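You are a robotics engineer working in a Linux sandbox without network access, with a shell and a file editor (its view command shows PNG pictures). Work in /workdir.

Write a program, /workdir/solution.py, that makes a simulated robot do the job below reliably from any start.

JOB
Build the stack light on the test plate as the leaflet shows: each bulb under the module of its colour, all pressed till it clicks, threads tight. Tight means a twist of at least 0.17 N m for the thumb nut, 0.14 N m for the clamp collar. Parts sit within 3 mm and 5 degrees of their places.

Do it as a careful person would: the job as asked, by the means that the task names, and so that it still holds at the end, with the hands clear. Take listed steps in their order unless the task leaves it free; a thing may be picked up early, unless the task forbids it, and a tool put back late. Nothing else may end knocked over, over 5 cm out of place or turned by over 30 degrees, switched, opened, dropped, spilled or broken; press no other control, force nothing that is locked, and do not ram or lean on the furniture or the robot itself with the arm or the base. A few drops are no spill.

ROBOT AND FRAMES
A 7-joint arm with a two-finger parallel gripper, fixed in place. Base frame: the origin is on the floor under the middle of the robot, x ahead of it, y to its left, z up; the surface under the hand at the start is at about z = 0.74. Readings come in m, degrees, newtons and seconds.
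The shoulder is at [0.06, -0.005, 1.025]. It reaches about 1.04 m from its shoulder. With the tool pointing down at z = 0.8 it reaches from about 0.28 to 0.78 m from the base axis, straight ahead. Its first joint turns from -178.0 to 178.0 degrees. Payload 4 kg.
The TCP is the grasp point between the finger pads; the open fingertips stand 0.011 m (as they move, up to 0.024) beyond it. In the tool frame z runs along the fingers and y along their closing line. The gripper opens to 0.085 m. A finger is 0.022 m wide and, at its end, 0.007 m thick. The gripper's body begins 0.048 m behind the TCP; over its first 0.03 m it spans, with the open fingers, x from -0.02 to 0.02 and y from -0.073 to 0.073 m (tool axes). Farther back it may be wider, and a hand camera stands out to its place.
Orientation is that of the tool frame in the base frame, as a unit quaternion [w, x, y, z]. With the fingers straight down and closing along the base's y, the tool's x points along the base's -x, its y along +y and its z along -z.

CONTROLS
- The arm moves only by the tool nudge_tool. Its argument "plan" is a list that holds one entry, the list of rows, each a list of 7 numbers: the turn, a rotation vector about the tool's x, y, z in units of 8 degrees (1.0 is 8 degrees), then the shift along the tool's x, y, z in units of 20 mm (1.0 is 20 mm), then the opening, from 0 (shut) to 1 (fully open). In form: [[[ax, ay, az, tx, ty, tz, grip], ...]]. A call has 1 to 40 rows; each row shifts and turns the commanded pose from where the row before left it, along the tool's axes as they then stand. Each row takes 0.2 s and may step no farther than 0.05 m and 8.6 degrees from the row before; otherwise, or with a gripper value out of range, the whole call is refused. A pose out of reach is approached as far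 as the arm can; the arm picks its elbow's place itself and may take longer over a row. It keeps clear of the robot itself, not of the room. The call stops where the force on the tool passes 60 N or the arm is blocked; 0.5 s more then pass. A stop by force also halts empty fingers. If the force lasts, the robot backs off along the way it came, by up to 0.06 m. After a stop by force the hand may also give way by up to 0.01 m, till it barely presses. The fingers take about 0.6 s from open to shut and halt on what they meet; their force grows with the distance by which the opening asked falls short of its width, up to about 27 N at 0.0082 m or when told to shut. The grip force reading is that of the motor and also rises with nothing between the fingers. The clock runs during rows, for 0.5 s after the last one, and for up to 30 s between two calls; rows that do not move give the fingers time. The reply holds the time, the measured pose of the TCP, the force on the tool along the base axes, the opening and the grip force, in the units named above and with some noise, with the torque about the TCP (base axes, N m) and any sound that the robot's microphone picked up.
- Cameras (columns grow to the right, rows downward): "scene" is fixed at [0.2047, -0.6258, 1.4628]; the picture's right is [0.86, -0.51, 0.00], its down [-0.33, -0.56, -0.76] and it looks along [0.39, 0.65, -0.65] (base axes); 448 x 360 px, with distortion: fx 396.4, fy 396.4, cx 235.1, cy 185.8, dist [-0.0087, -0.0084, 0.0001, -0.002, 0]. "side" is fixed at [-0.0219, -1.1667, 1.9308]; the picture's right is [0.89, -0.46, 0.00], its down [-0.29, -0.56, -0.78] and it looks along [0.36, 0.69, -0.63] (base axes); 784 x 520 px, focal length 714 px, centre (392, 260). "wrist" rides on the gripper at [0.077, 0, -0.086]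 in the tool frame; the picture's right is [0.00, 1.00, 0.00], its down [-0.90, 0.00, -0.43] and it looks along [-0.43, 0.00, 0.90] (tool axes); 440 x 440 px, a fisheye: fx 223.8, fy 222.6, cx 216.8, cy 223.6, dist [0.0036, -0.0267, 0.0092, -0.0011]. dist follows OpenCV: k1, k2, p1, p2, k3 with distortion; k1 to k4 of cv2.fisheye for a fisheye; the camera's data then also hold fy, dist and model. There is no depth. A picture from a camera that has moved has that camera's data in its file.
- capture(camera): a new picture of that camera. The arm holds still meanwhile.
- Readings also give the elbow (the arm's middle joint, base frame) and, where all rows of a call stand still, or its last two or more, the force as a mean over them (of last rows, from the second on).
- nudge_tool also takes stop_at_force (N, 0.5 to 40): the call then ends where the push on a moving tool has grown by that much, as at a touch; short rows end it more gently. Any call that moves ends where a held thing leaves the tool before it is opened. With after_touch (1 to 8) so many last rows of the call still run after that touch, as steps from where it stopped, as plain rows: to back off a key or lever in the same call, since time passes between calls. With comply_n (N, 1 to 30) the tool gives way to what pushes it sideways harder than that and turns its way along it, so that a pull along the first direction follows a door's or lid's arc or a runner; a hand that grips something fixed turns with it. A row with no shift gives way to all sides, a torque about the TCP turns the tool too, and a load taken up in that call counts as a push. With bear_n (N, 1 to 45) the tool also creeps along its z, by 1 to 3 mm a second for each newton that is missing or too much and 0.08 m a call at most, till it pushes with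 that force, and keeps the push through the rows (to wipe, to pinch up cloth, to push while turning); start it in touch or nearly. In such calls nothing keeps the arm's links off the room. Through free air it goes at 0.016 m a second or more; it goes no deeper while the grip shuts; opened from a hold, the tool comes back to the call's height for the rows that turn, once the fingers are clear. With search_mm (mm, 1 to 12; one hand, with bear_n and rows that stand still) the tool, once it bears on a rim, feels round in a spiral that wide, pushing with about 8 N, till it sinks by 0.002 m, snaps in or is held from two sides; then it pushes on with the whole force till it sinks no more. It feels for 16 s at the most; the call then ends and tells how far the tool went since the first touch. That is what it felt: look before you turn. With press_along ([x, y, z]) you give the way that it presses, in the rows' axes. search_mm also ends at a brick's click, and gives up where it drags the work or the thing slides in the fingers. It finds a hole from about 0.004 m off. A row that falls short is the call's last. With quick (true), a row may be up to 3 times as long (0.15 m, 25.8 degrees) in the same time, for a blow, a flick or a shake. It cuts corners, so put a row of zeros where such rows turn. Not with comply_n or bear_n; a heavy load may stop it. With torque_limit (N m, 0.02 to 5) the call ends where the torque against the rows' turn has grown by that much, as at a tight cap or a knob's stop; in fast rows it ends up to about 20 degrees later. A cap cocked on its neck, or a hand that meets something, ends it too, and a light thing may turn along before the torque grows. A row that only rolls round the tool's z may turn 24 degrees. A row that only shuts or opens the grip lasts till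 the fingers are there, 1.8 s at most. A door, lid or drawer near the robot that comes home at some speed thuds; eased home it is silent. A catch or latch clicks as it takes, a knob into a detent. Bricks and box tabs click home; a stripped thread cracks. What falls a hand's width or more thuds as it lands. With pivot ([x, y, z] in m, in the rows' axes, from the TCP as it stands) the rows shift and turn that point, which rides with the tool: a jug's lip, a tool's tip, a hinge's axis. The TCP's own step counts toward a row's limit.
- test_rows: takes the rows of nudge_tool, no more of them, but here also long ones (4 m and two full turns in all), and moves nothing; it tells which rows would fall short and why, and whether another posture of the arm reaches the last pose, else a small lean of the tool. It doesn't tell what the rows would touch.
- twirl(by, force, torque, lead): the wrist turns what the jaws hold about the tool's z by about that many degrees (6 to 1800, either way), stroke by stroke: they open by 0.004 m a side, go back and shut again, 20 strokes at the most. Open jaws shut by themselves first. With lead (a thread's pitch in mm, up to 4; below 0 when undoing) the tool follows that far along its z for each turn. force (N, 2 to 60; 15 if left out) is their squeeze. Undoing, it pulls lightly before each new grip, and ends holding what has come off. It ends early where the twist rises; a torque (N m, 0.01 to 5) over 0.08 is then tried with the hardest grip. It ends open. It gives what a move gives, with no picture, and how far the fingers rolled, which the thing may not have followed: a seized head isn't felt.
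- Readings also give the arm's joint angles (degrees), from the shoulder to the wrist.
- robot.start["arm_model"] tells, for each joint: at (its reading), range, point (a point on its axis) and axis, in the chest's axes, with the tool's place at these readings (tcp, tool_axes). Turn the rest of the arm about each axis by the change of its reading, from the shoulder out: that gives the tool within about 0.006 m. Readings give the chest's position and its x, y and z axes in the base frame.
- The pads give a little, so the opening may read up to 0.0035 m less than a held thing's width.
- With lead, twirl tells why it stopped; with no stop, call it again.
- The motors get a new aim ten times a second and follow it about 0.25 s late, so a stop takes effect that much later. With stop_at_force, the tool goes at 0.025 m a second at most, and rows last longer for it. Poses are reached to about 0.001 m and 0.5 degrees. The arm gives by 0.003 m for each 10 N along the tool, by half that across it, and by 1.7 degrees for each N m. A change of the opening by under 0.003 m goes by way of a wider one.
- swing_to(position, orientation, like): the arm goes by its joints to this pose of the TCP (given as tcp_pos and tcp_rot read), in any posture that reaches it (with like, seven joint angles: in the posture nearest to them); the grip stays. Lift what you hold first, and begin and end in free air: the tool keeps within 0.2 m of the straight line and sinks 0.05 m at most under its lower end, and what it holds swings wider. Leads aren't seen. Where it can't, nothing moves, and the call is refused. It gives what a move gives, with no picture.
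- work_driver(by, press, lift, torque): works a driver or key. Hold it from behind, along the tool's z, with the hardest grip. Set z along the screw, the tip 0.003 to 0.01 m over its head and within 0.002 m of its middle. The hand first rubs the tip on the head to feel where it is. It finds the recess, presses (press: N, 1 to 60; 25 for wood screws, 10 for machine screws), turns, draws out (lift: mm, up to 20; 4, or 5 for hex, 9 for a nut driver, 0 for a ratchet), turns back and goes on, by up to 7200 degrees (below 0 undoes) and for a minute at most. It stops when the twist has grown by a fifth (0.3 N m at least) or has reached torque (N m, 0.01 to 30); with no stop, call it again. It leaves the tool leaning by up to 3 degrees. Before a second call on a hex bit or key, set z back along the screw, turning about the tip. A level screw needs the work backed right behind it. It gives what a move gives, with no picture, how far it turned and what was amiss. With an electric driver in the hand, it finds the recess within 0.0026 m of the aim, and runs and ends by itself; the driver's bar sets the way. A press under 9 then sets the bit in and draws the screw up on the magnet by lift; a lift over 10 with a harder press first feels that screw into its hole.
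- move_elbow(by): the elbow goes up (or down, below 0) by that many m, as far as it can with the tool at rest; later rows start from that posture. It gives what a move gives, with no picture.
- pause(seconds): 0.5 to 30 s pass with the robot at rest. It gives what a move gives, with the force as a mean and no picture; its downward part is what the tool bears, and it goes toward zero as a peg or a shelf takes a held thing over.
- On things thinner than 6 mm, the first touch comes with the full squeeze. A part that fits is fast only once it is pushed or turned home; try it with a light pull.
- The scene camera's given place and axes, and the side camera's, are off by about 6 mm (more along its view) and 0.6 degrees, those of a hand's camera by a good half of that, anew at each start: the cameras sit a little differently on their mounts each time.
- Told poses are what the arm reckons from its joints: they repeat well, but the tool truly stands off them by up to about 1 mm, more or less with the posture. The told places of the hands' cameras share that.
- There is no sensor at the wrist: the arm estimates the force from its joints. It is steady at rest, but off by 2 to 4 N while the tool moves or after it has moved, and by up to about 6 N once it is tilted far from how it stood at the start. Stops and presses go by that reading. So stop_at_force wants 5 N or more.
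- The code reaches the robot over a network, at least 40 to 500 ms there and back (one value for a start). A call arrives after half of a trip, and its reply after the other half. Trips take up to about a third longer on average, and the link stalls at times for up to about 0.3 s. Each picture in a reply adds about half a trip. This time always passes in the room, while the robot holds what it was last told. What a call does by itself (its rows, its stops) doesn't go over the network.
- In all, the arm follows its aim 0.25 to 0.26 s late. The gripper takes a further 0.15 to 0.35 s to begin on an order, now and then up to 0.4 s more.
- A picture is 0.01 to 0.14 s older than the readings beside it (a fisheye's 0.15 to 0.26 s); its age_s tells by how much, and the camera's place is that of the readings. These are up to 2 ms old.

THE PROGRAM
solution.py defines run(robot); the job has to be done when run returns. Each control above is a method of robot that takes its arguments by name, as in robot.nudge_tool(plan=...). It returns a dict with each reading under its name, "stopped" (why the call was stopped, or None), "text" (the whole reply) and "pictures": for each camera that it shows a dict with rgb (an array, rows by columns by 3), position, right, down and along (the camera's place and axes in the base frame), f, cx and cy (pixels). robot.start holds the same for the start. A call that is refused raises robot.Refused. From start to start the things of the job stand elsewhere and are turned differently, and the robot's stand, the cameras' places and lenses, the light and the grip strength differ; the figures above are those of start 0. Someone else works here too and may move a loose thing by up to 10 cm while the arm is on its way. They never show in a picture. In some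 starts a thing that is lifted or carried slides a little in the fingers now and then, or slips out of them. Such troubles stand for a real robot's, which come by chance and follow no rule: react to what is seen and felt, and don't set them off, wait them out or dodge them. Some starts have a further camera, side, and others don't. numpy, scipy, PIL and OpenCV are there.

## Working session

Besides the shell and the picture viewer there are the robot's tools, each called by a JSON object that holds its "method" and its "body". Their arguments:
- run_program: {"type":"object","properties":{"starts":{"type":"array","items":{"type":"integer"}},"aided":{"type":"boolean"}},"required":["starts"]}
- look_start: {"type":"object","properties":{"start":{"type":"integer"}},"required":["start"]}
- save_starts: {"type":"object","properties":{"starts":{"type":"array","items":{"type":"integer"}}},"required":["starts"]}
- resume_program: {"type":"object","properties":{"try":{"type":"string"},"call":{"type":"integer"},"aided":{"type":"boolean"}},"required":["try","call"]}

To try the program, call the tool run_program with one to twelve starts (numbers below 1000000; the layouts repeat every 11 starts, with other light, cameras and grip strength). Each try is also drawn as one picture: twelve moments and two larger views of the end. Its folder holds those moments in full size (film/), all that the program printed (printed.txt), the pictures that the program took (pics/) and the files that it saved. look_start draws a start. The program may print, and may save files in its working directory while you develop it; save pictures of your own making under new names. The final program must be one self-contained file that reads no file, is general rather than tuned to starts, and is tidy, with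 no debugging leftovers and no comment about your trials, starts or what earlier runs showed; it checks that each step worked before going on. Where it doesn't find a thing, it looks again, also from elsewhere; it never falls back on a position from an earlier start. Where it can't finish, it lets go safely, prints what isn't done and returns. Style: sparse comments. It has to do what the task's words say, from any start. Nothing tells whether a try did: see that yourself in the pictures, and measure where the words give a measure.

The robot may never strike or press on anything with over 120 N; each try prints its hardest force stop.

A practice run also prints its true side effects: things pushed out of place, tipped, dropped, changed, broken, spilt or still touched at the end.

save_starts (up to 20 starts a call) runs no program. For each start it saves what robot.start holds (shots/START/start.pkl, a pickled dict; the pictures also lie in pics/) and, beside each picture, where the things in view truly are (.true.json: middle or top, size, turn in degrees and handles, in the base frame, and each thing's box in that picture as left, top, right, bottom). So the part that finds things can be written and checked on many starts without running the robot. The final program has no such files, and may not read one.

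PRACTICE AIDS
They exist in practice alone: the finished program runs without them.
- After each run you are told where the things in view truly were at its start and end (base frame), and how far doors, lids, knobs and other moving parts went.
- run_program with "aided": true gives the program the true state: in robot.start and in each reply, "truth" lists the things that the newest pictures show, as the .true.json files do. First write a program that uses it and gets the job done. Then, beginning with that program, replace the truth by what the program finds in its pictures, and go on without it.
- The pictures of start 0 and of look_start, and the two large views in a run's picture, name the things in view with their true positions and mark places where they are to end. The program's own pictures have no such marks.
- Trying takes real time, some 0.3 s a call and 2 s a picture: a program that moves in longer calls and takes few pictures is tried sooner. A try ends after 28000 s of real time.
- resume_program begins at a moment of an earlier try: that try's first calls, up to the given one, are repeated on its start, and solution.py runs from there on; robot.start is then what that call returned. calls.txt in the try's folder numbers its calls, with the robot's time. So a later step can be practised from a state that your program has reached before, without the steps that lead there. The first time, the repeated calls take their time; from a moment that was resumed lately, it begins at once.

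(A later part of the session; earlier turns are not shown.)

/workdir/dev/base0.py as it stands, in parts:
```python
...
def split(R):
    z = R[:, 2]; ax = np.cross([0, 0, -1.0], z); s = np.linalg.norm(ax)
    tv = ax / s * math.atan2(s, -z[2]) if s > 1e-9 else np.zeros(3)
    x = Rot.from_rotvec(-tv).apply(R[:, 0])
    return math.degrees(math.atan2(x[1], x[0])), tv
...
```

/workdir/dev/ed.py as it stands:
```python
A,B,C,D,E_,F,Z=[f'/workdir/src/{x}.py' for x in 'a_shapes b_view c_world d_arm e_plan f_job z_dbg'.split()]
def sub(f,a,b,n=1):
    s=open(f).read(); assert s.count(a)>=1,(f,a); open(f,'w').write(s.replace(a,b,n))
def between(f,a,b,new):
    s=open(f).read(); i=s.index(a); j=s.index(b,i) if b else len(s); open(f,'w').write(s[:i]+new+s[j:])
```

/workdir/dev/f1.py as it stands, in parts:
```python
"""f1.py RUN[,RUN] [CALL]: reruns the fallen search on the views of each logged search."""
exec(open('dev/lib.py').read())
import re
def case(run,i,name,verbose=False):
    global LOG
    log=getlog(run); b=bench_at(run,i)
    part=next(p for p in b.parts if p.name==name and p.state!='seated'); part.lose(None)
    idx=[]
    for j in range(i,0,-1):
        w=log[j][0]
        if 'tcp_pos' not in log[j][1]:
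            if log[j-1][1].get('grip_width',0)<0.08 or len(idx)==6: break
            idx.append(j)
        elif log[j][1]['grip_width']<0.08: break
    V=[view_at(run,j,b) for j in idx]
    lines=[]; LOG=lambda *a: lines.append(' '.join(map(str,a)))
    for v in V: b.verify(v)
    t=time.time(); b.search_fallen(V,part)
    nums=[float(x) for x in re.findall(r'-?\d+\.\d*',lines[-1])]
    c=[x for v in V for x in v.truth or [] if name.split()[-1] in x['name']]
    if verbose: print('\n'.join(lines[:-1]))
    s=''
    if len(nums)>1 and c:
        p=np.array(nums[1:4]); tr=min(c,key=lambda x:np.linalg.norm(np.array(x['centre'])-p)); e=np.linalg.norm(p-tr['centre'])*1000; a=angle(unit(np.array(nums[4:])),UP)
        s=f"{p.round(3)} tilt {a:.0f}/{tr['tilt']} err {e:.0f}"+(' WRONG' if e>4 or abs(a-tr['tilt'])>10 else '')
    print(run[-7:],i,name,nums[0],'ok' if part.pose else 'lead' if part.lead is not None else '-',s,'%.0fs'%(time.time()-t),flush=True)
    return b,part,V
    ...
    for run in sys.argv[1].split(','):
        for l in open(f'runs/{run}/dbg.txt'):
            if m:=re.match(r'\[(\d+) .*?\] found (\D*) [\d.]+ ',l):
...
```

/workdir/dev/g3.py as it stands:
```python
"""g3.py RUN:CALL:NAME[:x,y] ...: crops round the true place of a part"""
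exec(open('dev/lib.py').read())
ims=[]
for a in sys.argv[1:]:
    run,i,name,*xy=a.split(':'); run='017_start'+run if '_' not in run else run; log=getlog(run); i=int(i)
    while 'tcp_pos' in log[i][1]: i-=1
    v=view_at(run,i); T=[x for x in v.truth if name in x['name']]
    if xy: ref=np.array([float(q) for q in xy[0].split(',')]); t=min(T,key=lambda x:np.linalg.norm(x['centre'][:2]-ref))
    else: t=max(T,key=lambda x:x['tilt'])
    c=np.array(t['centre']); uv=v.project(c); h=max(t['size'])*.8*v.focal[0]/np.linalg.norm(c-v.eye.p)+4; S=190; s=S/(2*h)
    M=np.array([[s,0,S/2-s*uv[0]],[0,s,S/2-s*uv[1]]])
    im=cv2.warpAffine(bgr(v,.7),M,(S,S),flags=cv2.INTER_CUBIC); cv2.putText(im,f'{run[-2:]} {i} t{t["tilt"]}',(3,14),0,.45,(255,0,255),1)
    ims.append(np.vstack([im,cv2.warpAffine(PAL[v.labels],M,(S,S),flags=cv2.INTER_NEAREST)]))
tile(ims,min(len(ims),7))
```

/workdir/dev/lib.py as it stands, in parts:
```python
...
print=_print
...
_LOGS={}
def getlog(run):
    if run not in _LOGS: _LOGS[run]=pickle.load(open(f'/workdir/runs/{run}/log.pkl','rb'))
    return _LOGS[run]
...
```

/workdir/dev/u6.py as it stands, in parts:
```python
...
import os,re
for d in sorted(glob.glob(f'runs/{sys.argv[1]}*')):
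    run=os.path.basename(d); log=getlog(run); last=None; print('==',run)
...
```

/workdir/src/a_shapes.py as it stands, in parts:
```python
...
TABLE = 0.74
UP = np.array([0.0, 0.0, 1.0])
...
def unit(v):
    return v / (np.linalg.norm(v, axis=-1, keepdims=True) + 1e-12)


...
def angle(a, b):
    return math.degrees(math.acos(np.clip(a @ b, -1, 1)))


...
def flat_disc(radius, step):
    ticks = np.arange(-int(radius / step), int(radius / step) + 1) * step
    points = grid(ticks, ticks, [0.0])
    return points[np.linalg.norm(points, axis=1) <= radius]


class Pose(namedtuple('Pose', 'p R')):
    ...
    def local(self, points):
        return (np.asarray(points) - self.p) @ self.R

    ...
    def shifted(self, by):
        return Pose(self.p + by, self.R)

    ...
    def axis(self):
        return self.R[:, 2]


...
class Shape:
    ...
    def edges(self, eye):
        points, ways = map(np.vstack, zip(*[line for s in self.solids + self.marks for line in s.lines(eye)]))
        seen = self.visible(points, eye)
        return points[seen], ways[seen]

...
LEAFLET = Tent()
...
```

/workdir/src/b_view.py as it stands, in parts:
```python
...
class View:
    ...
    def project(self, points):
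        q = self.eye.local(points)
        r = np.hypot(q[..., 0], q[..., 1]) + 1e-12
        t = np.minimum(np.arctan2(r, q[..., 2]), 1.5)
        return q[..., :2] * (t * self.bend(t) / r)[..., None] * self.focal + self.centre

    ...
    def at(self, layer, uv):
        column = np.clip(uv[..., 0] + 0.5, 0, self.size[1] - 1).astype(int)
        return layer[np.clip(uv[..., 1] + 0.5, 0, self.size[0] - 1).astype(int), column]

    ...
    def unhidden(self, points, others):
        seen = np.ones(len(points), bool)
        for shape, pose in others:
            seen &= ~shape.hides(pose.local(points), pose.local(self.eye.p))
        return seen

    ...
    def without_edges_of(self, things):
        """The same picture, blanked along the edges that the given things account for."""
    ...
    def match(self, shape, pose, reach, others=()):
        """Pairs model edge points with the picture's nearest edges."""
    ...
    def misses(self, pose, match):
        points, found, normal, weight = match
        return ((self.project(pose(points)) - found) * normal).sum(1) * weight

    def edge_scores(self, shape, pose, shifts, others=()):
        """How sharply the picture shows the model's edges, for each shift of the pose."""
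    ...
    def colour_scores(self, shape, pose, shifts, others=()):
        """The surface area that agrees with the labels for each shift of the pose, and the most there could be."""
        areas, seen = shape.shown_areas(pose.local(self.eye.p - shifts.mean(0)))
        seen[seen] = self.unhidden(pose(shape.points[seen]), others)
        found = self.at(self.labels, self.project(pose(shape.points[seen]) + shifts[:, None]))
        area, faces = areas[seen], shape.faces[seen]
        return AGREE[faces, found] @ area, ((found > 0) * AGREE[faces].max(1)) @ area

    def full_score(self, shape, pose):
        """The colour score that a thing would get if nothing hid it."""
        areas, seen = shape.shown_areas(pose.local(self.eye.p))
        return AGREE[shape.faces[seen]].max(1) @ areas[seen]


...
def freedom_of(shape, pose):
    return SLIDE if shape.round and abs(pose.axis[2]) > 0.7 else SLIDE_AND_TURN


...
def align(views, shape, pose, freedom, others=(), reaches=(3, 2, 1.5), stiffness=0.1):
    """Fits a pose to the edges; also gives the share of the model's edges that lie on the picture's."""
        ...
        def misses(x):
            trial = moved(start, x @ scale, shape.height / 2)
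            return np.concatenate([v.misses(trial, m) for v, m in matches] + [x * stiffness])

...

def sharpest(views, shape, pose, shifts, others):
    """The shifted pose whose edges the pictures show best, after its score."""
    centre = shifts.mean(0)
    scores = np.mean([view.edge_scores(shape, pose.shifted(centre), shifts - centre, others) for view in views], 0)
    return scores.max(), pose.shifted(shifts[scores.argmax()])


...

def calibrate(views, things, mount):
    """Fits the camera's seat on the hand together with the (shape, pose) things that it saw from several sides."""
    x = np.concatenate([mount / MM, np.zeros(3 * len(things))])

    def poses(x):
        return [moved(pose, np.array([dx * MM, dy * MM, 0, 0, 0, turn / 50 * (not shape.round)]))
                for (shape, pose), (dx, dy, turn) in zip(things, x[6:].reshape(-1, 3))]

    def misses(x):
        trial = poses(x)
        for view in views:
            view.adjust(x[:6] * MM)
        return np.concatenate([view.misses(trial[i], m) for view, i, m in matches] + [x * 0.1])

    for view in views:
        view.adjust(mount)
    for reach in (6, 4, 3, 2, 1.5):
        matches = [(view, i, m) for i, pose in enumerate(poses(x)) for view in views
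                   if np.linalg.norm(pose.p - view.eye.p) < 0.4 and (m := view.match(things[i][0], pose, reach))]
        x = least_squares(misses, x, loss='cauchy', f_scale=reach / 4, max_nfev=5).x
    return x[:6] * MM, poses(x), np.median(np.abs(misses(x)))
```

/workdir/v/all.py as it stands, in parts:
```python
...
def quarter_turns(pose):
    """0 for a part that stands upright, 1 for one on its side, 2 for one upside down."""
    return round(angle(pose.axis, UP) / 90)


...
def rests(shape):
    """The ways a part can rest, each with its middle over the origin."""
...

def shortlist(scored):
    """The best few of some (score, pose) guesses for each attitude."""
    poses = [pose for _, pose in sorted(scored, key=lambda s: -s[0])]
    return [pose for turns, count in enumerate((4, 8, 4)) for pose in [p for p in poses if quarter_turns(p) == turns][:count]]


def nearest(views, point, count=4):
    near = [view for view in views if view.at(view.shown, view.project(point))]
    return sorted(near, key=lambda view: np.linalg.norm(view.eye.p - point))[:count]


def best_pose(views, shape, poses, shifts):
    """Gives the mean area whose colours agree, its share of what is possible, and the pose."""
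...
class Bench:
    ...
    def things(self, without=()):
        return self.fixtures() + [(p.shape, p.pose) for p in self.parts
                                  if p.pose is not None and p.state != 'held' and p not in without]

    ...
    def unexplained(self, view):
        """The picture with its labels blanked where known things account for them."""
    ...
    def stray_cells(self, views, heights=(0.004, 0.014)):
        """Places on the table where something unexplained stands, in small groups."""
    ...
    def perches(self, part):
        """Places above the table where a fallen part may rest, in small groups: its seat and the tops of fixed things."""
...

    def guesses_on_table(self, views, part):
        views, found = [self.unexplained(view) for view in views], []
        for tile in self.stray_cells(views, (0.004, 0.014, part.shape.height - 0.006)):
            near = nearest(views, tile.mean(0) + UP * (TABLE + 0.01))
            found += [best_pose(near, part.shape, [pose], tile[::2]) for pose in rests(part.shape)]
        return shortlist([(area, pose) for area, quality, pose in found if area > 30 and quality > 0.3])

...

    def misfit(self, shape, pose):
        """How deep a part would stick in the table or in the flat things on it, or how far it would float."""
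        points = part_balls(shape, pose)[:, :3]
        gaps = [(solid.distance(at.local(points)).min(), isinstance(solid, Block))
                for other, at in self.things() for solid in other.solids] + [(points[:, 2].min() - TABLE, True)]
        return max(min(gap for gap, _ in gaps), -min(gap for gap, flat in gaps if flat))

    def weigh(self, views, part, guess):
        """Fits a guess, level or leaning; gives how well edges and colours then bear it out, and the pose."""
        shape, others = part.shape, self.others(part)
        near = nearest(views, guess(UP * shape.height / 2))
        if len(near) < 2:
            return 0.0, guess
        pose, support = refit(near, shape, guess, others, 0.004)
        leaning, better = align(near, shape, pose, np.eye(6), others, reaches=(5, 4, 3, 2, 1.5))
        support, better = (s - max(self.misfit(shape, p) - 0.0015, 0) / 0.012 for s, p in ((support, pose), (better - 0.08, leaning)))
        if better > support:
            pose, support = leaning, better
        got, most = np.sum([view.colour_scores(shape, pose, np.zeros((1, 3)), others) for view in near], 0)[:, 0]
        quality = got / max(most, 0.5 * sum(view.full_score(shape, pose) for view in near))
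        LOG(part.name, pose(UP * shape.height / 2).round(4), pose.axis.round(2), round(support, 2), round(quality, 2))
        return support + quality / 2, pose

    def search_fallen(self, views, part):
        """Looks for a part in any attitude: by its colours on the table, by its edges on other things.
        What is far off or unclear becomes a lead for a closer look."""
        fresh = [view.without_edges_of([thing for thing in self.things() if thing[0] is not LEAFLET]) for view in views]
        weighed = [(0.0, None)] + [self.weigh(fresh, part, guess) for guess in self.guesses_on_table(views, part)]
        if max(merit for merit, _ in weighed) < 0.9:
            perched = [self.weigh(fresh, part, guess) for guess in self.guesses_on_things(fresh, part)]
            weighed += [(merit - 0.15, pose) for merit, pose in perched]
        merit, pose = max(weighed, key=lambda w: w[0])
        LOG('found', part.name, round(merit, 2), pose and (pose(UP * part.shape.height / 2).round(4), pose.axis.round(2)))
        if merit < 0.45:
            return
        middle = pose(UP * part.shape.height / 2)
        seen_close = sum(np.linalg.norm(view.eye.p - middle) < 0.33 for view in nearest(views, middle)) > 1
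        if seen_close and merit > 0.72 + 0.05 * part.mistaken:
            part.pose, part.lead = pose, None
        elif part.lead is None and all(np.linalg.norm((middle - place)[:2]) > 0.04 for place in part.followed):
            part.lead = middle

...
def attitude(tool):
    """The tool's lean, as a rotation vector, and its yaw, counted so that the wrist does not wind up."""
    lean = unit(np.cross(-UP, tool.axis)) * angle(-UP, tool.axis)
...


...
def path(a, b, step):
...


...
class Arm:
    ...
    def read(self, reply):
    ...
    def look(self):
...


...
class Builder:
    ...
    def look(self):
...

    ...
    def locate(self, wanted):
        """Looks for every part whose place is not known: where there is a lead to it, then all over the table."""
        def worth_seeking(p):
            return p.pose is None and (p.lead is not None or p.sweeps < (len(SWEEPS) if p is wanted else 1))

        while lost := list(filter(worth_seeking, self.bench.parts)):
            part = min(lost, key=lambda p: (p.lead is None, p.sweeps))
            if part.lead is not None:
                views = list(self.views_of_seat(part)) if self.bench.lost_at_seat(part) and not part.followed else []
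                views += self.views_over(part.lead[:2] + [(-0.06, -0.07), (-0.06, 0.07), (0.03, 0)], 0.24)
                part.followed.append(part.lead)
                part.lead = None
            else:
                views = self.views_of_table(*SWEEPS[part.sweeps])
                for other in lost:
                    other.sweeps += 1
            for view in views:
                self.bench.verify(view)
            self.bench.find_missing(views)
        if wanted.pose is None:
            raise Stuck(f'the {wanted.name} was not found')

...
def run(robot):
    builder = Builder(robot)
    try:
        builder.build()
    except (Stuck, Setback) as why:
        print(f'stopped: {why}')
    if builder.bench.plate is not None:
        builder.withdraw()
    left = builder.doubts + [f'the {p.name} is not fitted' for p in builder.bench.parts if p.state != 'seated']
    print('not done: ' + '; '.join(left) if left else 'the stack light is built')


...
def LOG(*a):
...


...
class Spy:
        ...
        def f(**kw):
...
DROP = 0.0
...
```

```bash
cd /workdir; cat > dev/u7.py <<'E'
"""one line per part: the chain of found attitudes (estimate/true, merit, error) and grips"""
exec(open('dev/lib.py').read())
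import os,re
for d in sorted(glob.glob(f'runs/{sys.argv[1]}*')):
    run=os.path.basename(d); log=getlog(run); print('==',run); out=''; cur=None; keep=False
    for l in list(open(d+'/dbg.txt'))+['[0 ] ===== x']:
        i=int(l[1:].split()[0]); body=l.split('] ',1)[1].strip()
        if body.startswith('====='):
            if keep: print('  ',out)
            out=f'{body[6:]}@{i}:'; cur=body[6:]; keep=False
        elif body.startswith('DROP'): out+=' DROP'; keep=True
        elif m:=re.match(r'(invert|right) \D*(\d)',body): out+=' '+m.group(1)[0].upper()
        elif m:=re.match(r'grip (\D*) (True|False) (\S+) (\S+)',body): out+=f" g{m.group(4)}{'*' if m.group(2)=='True' else ''}"+('' if m.group(1)==cur else f'({m.group(1)})')
        elif body.startswith('PRINT') and 'is built' not in body: out+=f" <{i} {body[6:].replace('; trying again','').replace('the ','').replace(' of fingers','')[:45]}>"; keep=True
        elif m:=re.match(r'found (\D*) (-?[\d.]+) (.*)',body):
            n,mer=m.group(1),float(m.group(2)); nums=[float(x) for x in re.findall(r'-?\d+\.\d*',m.group(3))]; keep=True
            T=[x for w,r in log[max(i-7,0):i+1] if 'tcp_pos' not in r for x in r.get('truth') or [] if n.split()[-1] in x['name']]
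            tag='' if n==cur else n+' '
            if nums and T:
                p=np.array(nums[:3]); t=min(T,key=lambda x:np.linalg.norm(x['centre']-p)); e=np.linalg.norm(p-t['centre'])*1000; a=angle(unit(np.array(nums[3:])),UP)
                out+=f" [{tag}{a:.0f} {mer}"+(f" !{i} true {t['tilt']} e{e:.0f}" if e>4 or abs(a-t['tilt'])>8 else '')+']'
            elif nums: out+=f" [{tag}{angle(unit(np.array(nums[3:])),UP):.0f} {mer}]"
            else: out+=f' [{tag}none]'
    _LOGS.clear()
E
python dev/u7.py 018 | cut -c1-420
```

```text
== 018_start1
    [blue bulb 90 0.86]
   cap@27: I [180 0.9] R [4 1.03 !70 true 180 e2]
   collar@70: I [90 0.69] [90 0.86] I [180 1.07] R [90 0.69] [90 0.87] R [0 1.12]
   buzzer@182: I [90 1.15] I [90 1.08] I [90 1.1] I [90 1.13] R [90 1.05] R [0 1.22]
   pole@301: I [90 0.81] I [179 0.82] R [90 0.86] R [0 0.89]
== 018_start2
   cap@27: I [90 0.88] I [180 1.05] R [90 0.82 !93 true 90 e5] R [180 1.05] R [90 0.84] R [0 1.25]
   collar@156: I [90 0.79] I [0 1.14] I [90 0.8] I [90 0.94] R [90 0.92] R [0 1.16]
   buzzer@276: I [90 1.18] I [90 1.07] I [90 1.02] I [90 1.09] R [90 1.09] R [0 1.24]
   pole@394: I [90 0.95] I [180 0.93] R [90 0.96] R [0 0.78]
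== 018_start3
   collar@27: I [90 0.88] I [90 0.92] I [90 0.93] I [90 0.93] R [90 0.84] R [0 1.16]
   red module@145: I [90 1.16] I [90 1.13] I [90 1.14] I [90 1.14] R [90 1.2] R [0 1.17]
   nut@262: I [90 0.65 !284 true 90 e5] [98 0.99 !297 true 0 e175] I <304 gave up nut Setback('grip on nut failed')>
   green bulb@305: [nut 90 0.69 !311 true 0 e13] [nut 90 0.7 !317 true 0 e174] [nut 111 0.93 !329 true 0 e175] I [90 1.08] I [180 1.03] R [90 1.21] R [0 1.11]
== 018_start5
   nut@28: I [0 0.61 !51 true 90 e7] [90 0.82] I <70 gave up nut Setback('grip on nut failed')>
   housing@71: [nut 0 1.21] I [90 1.11] I [90 1.14] I [90 1.15] I [90 1.15] R [90 1.11] R [0 1.03]
   cap@195: I [90 0.61 !217 true 90 e6] [86 0.53] [90 0.72] [63 0.53 !259 true 90 e1] [0 0.29 !273 true 90 e221] <273 gave up cap Stuck('cap was not found')>
   blue bulb@273: I [cap 90 0.78] [90 1.12] I [90 1.08] I [90 1.06] I [90 1.07] R [90 1.17] R [4 1.05]
== 018_start6
   nut@28: I [90 0.71] [101 0.7 !63 true 90 e4] [0 0.53 !75 true 90 e5] [0 0.58 !87 true 0 e119] [90 0.62 !94 true 0 e93] [106 0.85 !100 true 0 e119] <100 gave up nut StopIteration()>
   housing@100: I [90 1.08] I [180 1.01] R [90 1.02] R [0 1.05]
   cap@189: I [28 0.95] I [180 0.89] R [4 1.03 !246 true 180 e3] R <249 fingers met something on their way to cap> [180 0.97] R [90 0.59 !275 true 90 e5] [91 0.78] [91 0.74] R [151 0.76 !320 true 30 e5] R <327 grip on cap failed> [90 0.7] [blue bulb 90 1.1] [90 0.43 !347 true 90 e4] [90 0.78] R [90 0.87] R
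   blue bulb@392: [cap 0 1.03] I [90 1.07] I [180 0.92] R [90 1.06] R [0 1.1]
== 018_start7
   nut@27: I [0 1.3] I [0 1.3] I [86 1.0 !91 true 90 e102] I <93 gave up nut Setback('nut is not as it was see>
   housing@93: [nut 90 0.88] I [90 1.22] I [180 1.15] R [90 1.2] R [0 1.17]
   cap@173: I [92 0.69 !194 true 90 e6] [90 0.89] I [180 1.11] R [90 0.89] R [0 1.23]
   blue bulb@265: I [90 1.17] I [180 1.08] R [90 1.2] R [0 1.21]
```

```bash
cd /workdir; python - <<'E'
s=open('dev/g3.py').read()
s=s.replace("    if xy: ref","    if xy and xy[0][0]=='@': t=dict(centre=[float(q) for q in xy[0][1:].split(',')],size=[.04],tilt=-1)\n    elif xy: ref")
open('dev/g3.py','w').write(s)
E
grep -h "^\[297 .*found\|^\[329 .*found nut" runs/018_start3/dbg.txt | cut -c1-140; grep -h "^\[100 .*found" runs/018_start6/dbg.txt| cut -c1-140;  grep -h "^\[91 .*found" runs/018_start7/dbg.txt| cut -c1-140
python dev/g3.py 018_start3:284:nut 018_start3:282:nut 018_start3:280:nut 018_start5:51:nut 018_start5:49:nut 018_start6:63:nut 018_start6:61:nut 018_start1:70:cap 018_start1:68:cap 018_start6:246:cap 018_start5:217:cap 018_start5:215:cap 018_start5:213:cap 018_start6:320:cap
```

```text
[297 742s 1212r] found nut 0.99 (array([ 0.6474, -0.4283,  0.7652]), array([-0.37,  0.92, -0.14]))
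[329 837s 1329r] found nut 0.93 (array([ 0.6479, -0.4289,  0.7652]), array([-0.48,  0.8 , -0.35]))
[100 291s 421r] found nut 0.85 (array([ 0.5954, -0.192 ,  0.7652]), array([-0.96, -0.01, -0.28]))
[91 198s 295r] found nut 1.0 (array([ 0.6088, -0.0374,  0.7653]), array([ 1.  , -0.01,  0.07]))
```

View /workdir/v/a.png

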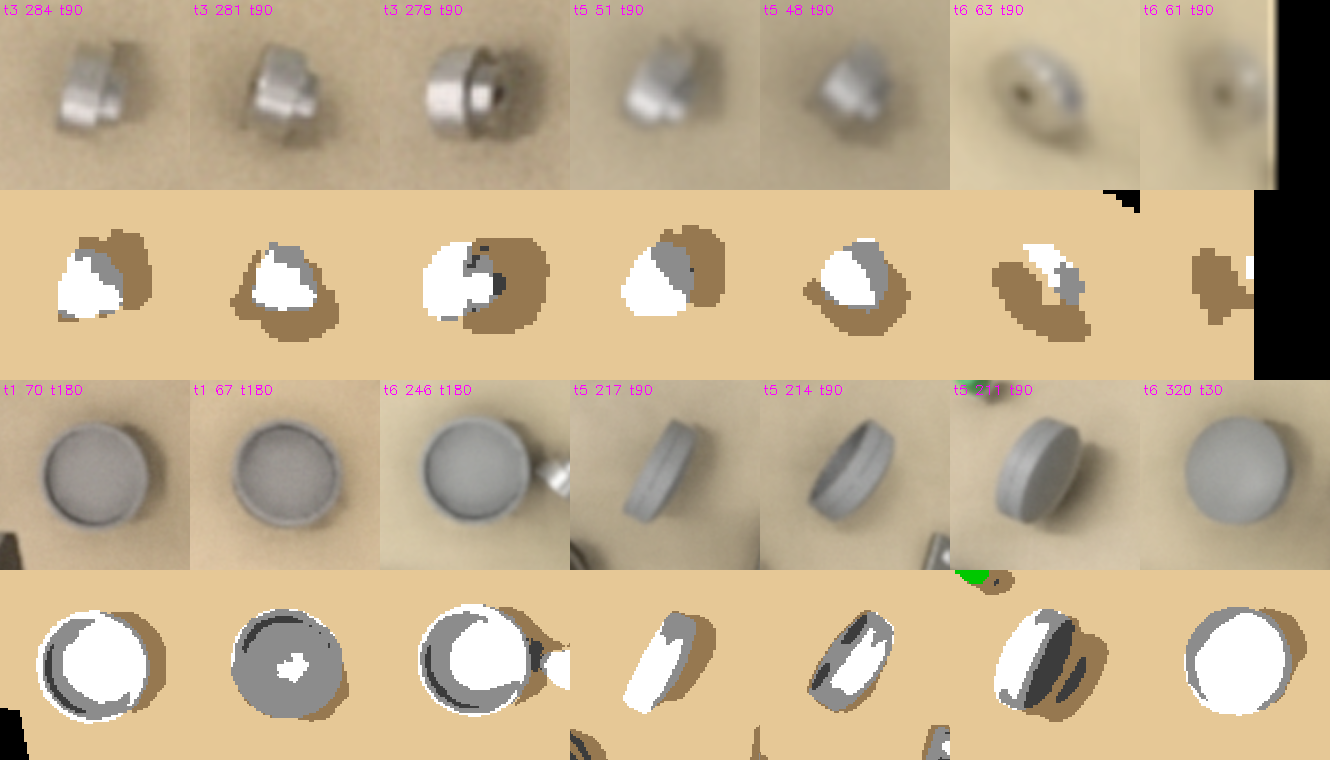

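```bash
cd /workdir; python - <<'E'
exec(open('dev/ed.py').read())
between(B,'def sharpest(','def calibrate(','''def edge_scores(views, shape, pose, shifts, others=()):
    centre = shifts.mean(0)
    return np.mean([view.edge_scores(shape, pose.shifted(centre), shifts - centre, others) for view in views], 0)


def colour_shares(views, shape, pose, shifts, others=()):
    got, most = np.sum([view.colour_scores(shape, pose, shifts, others) for view in views], 0)
    return got / np.maximum(most, 0.5 * sum(view.full_score(shape, pose.shifted(shifts.mean(0))) for view in views))


def edges_met(views, shape, pose, others):
    """How many of the model's edge points lie on edges of the pictures, and what share of those in sight that is."""
    met, possible = 0.0, 1.0
    for view in views:
        points = pose(shape.edges(pose.local(view.eye.p))[0])
        shown = view.at(view.shown, view.project(points)) & view.unhidden(points, others)
        match = view.match(shape, pose, 1.5, others)
        possible += max(len(match[0]) if match else 0, 0.85 * shown.sum(), 0.3 * len(points))
        if match:
            met += (match[3] * (np.abs(view.misses(pose, match)) < 0.8 * match[3])).sum()
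    return met / len(views), met / possible


def refit(views, shape, pose, others, spread):
    """A thing's pose as close pictures show it, within about the spread of the given one, and its support."""
    shifts = flat_disc(spread, 0.0005)
    start = pose.shifted(shifts[edge_scores(views, shape, pose, shifts, others).argmax()])
    return align(views, shape, start, freedom_of(shape, pose), others, reaches=(2, 1.5))


''')
between(C,'    def guesses_on_table','    def misfit(','''    def table_spots(self, views, part):
        """Places on the table whose colours suit the part best, each with the cells round it."""
        views, found = [self.unexplained(view) for view in views], []
        for tile in self.stray_cells(views, (0.004, 0.014, part.shape.height - 0.006)):
            near = nearest(views, tile.mean(0) + UP * (TABLE + 0.01))
            area, quality, pose = best_pose(near, part.shape, rests(part.shape), tile[::2])
            if area > 30 and quality > 0.2:
                found.append((area * quality, pose(UP * part.shape.height / 2) * [1, 1, 0]))
        return [spot + flat_disc(0.012, 0.0015) for _, spot in sorted(found, key=lambda f: -f[0])[:4]]

    def guesses(self, views, part, tiles):
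        """The likeliest few poses of each attitude."""
        found = []
        for tile in tiles:
            near = nearest(views, tile.mean(0) + UP * (TABLE + 0.01), 3)
            for pose in rests(part.shape) if len(near) > 1 else ():
                scores = edge_scores(near, part.shape, pose, tile) + colour_shares(near, part.shape, pose, tile) / 2
                found.append((scores.max(), pose.shifted(tile[scores.argmax()])))
        poses = [pose for _, pose in sorted(found, key=lambda f: -f[0])]
        return [pose for turns, count in enumerate((4, 12, 4)) for pose in [p for p in poses if quarter_turns(p) == turns][:count]]

''')
between(C,'def shortlist(','def nearest(','')
between(C,'    def weigh(','        LOG(\'found\'','''    def weigh(self, views, part, guess):
        """Fits a guess, level and leaning; gives for each fit its merit, the edge points met, and the pose."""
        shape, others = part.shape, self.others(part)
        near = nearest(views, guess(UP * shape.height / 2))
        if len(near) < 2:
            return
        level = refit(near, shape, guess, others, 0.002)[0]
        leaning = align(near, shape, level, np.eye(6), others, reaches=(5, 4, 3, 2, 1.5))[0]
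        for pose, handicap in ((level, 0), (leaning, 0.08)):
            met, support = edges_met(near, shape, pose, others)
            quality = colour_shares(near, shape, pose, np.zeros((1, 3)), others)[0]
            LOG(part.name, pose(UP * shape.height / 2).round(4), pose.axis.round(2), round(met), round(support, 2), round(quality, 2))
            yield support + quality / 2 - handicap - max(self.misfit(shape, pose) - 0.0015, 0) / 0.012, met, pose

    def best_fit(self, views, part, tiles):
        """Of fits that are nearly as good, takes the one that explains more edges."""
        fits = [fit for guess in self.guesses(views, part, tiles) for fit in self.weigh(views, part, guess)]
        merit, met, pose = max(fits, key=lambda fit: fit[0], default=(0.0, 0.0, None))
        rivals = [fit for fit in fits if fit[0] > merit - 0.25]
        return merit, max(rivals, key=lambda fit: fit[0] + 0.4 * fit[1] / (met + 1))[2] if rivals else None

    def search_fallen(self, views, part):
        """Looks for a part in any attitude, on the table and on other things.
        What is far off or unclear becomes a lead for a closer look."""
        fresh = [view.without_edges_of([thing for thing in self.things() if thing[0] is not LEAFLET]) for view in views]
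        merit, pose = self.best_fit(fresh, part, self.table_spots(views, part))
        if merit < 0.9:
            perched, there = self.best_fit(fresh, part, self.perches(part))
            if perched - 0.15 > merit:
                merit, pose = perched - 0.15, there
''')
sub(C,'< 0.33 for view in nearest','< 0.29 for view in nearest')
sub(F,'(0.03, 0)], 0.24)','(0.03, 0)], 0.19)')
E
sed -i 's/len(idx)==6: break/len(idx)==6 or log[j][1] is None: break/' dev/f1.py
(python dev/f1.py 018_start1 70,92,99; python dev/f1.py 018_start2 93;python dev/f1.py 018_start3 284,297; python dev/f1.py 018_start5 51,217,259;  python dev/f1.py 017_start1 172,190,212; python dev/f1.py 017_start2 441,455;  python dev/f1.py 017_start8 364 ) > v/o1.txt 2>&1 &
(python dev/f1.py 018_start6 63,75,100,246,275,320,347; python dev/f1.py 018_start7 91,194; python dev/f1.py 017_start5 102,172,253; python dev/f1.py 017_start4 136,158; python dev/f1.py 017_start6 71) > v/o2.txt 2>&1; wait; cat v/o1.txt v/o2.txt
```

```text
_start1 70 cap 0.9 ok [0.682 0.131 0.749] tilt 180/180 err 0 37s
_start2 93 cap 0.82 ok [0.495 0.12  0.765] tilt 90/90 err 5 WRONG 16s
_start3 284 nut 0.85 ok [ 0.518 -0.211  0.752] tilt 90/90 err 1 22s
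_start3 297 nut 0.93 lead [ 0.518 -0.211  0.752] tilt 90/90 err 1 6s
_start5 51 nut 0.72 ok [0.481 0.02  0.752] tilt 90/90 err 2 26s
_start5 217 cap 0.89 ok [0.61  0.315 0.765] tilt 90/90 err 1 31s
_start5 259 cap 0.74 lead [0.61  0.314 0.765] tilt 90/90 err 1 47s
_start1 172 pole 1.01 ok [0.428 0.169 0.749] tilt 90/90 err 1 16s
_start1 190 pole 0.88 ok [0.411 0.138 0.749] tilt 90/90 err 4 87s
_start1 212 pole 0.97 ok [0.387 0.291 0.776] tilt 0/0 err 1 5s
_start2 441 red bulb 0.95 ok [0.669 0.063 0.979] tilt 0/0 err 0 40s
_start2 455 red bulb 0.92 ok [0.645 0.074 0.972] tilt 90/91 err 0 36s
_start8 364 red bulb 0.9 ok [ 0.546 -0.126  0.972] tilt 90/91 err 1 43s
_start6 63 nut 0.7 lead [0.673 0.087 0.752] tilt 101/90 err 4 WRONG 31s
_start6 75 nut 0.76 ok [0.67  0.091 0.752] tilt 90/90 err 4 WRONG 30s
_start6 100 nut 0.85 lead [0.672 0.089 0.752] tilt 93/90 err 4 29s
_start6 246 cap 0.94 ok [0.67  0.13  0.749] tilt 180/180 err 3 7s
_start6 275 cap 0.85 ok [0.676 0.114 0.765] tilt 90/90 err 3 38s
_start6 320 cap 0.74 ok [0.673 0.102 0.749] tilt 180/30 err 11 WRONG 37s
_start6 347 cap 0.73 lead [0.642 0.121 0.765] tilt 90/90 err 3 60s
_start7 91 nut 0.93 ok [0.644 0.059 0.752] tilt 90/90 err 1 4s
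_start7 194 cap 0.91 ok [0.634 0.267 0.765] tilt 90/90 err 1 4s
_start5 102 nut 1.13 ok [0.571 0.213 0.761] tilt 0/0 err 1 33s
_start5 172 collar 0.64 lead [0.56  0.171 0.805] tilt 16/16 err 2 50s
_start5 253 housing 0.97 lead [0.748 0.17  0.761] tilt 0/0 err 2 10s
_start5 253 blue bulb 0.15 - [0.742 0.153 0.747] tilt 90/0 err 230 WRONG 33s
_start4 136 nut 0.52 lead [ 0.591 -0.342  0.773] tilt 77/0 err 310 WRONG 20s
_start4 158 nut 0.45 lead [ 0.559 -0.058  0.76 ] tilt 90/0 err 24 WRONG 21s
_start6 71 nut 0.98 ok [0.56  0.117 0.766] tilt 0/0 err 2 34s
```

```bash
cd /workdir && ls && wc -l src/*.py && cat dev/build.sh && cat src/z_dbg.py
```

```text
dev
pics
runs
shots
solution.py
src
start0
v
  370 src/a_shapes.py
  258 src/b_view.py
  382 src/c_world.py
  131 src/d_arm.py
  204 src/e_plan.py
  432 src/f_job.py
   87 src/z_dbg.py
 1864 total
#!/bin/bash
# build.sh [drop probability]
cd /workdir; cat src/*.py | sed "s/^DROP = 0.0/DROP = ${1:-0.0}/" > solution.py; python -m pyflakes solution.py 2>/dev/null; python -c "import solution"


import pickle, time, traceback
np.set_printoptions(suppress=True, linewidth=200)
DEBUG = {'log': [], 'lines': [], 't0': time.time(), 'states': {}}


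def LOG(*a):
    last = next((r['time_s'] for w, r in DEBUG['log'][::-1] if 'time_s' in r), 0)
    DEBUG['lines'].append(f"[{len(DEBUG['log']) - 1} {last:.0f}s {time.time() - DEBUG['t0']:.0f}r] " + ' '.join(map(str, a)))


def plain(builder):
    b = builder.bench
    T = lambda x: None if x is None else tuple(x)
    return dict(plate=T(b.plate), rack=T(b.rack), leaflet=T(b.leaflet), table=b.table and (T(b.table[0]), b.table[1]), tint=b.tint, mount=b.mount,
                parts=[(T(p.pose), p.state) for p in b.parts], opening=builder.arm.opening)


def MARK(builder, part):
    LOG('=====', part.name)
    DEBUG['states'][len(DEBUG['log']) - 1] = plain(builder)


class Spy:
    def __init__(self, robot):
        self._r, self.start, self.Refused = robot, robot.start, robot.Refused
        DEBUG['log'].append(('start', robot.start))

    def __getattr__(self, name):
        def f(**kw):
            r = getattr(self._r, name)(**kw)
            DEBUG['log'].append((name + ' ' + str({k: (len(v[0]) if k == 'plan' else v) for k, v in kw.items()}), r))
            return r
        return f


_run, _print = run, print


def print(*a):
    LOG('PRINT', *a)
    _print(*a)


def run(robot):
    try:
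        _run(Spy(robot))
    except Exception:
        print(traceback.format_exc())
    _print('real %.0f calls %d' % (time.time() - DEBUG['t0'], len(DEBUG['log'])))
    open('dbg.txt', 'w').write('\n'.join(DEBUG['lines']) + '\n')
    pickle.dump(DEBUG['log'], open('log.pkl', 'wb'))
    pickle.dump(DEBUG['states'], open('states.pkl', 'wb'))


import random
DROP = 0.0


def _with_drops():
    _travel = Builder.travel
    done = set()

    def travel(self, goal, opening=None):
        _travel(self, goal, opening)
        part = self.held
        if not DROP or part is None or id(part) in done:
            return
        done.add(id(part))
        rng = random.Random(int(self.bench.plate.p[1] * 1e7) + self.bench.parts.index(part))
        if rng.random() > DROP:
            return
        if not any(np.linalg.norm((goal.p - self.bench.seat(part).p)[:2]) < 0.03 for _ in 'x'):
            return
        r = rng.choice([0.002, 0.006, 0.012, 0.025])
        lean = np.array([rng.uniform(-1, 1), rng.uniform(-1, 1), 0]) * rng.choice([0, 8, 18])
        tool = Pose(goal.p + [rng.uniform(-r, r), rng.uniform(-r, r), 0.006], spin(lean, 1) @ goal.R)
        LOG('DROP', part.name, ((tool.p - goal.p) / MM).round(), lean.round())
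        self.arm.move(tool)
        self.arm.grip(min(part.fit.width + 0.02, WIDE))
        self.arm.grip(0)
        self.check_grip()
    Builder.travel = travel


_with_drops()
```

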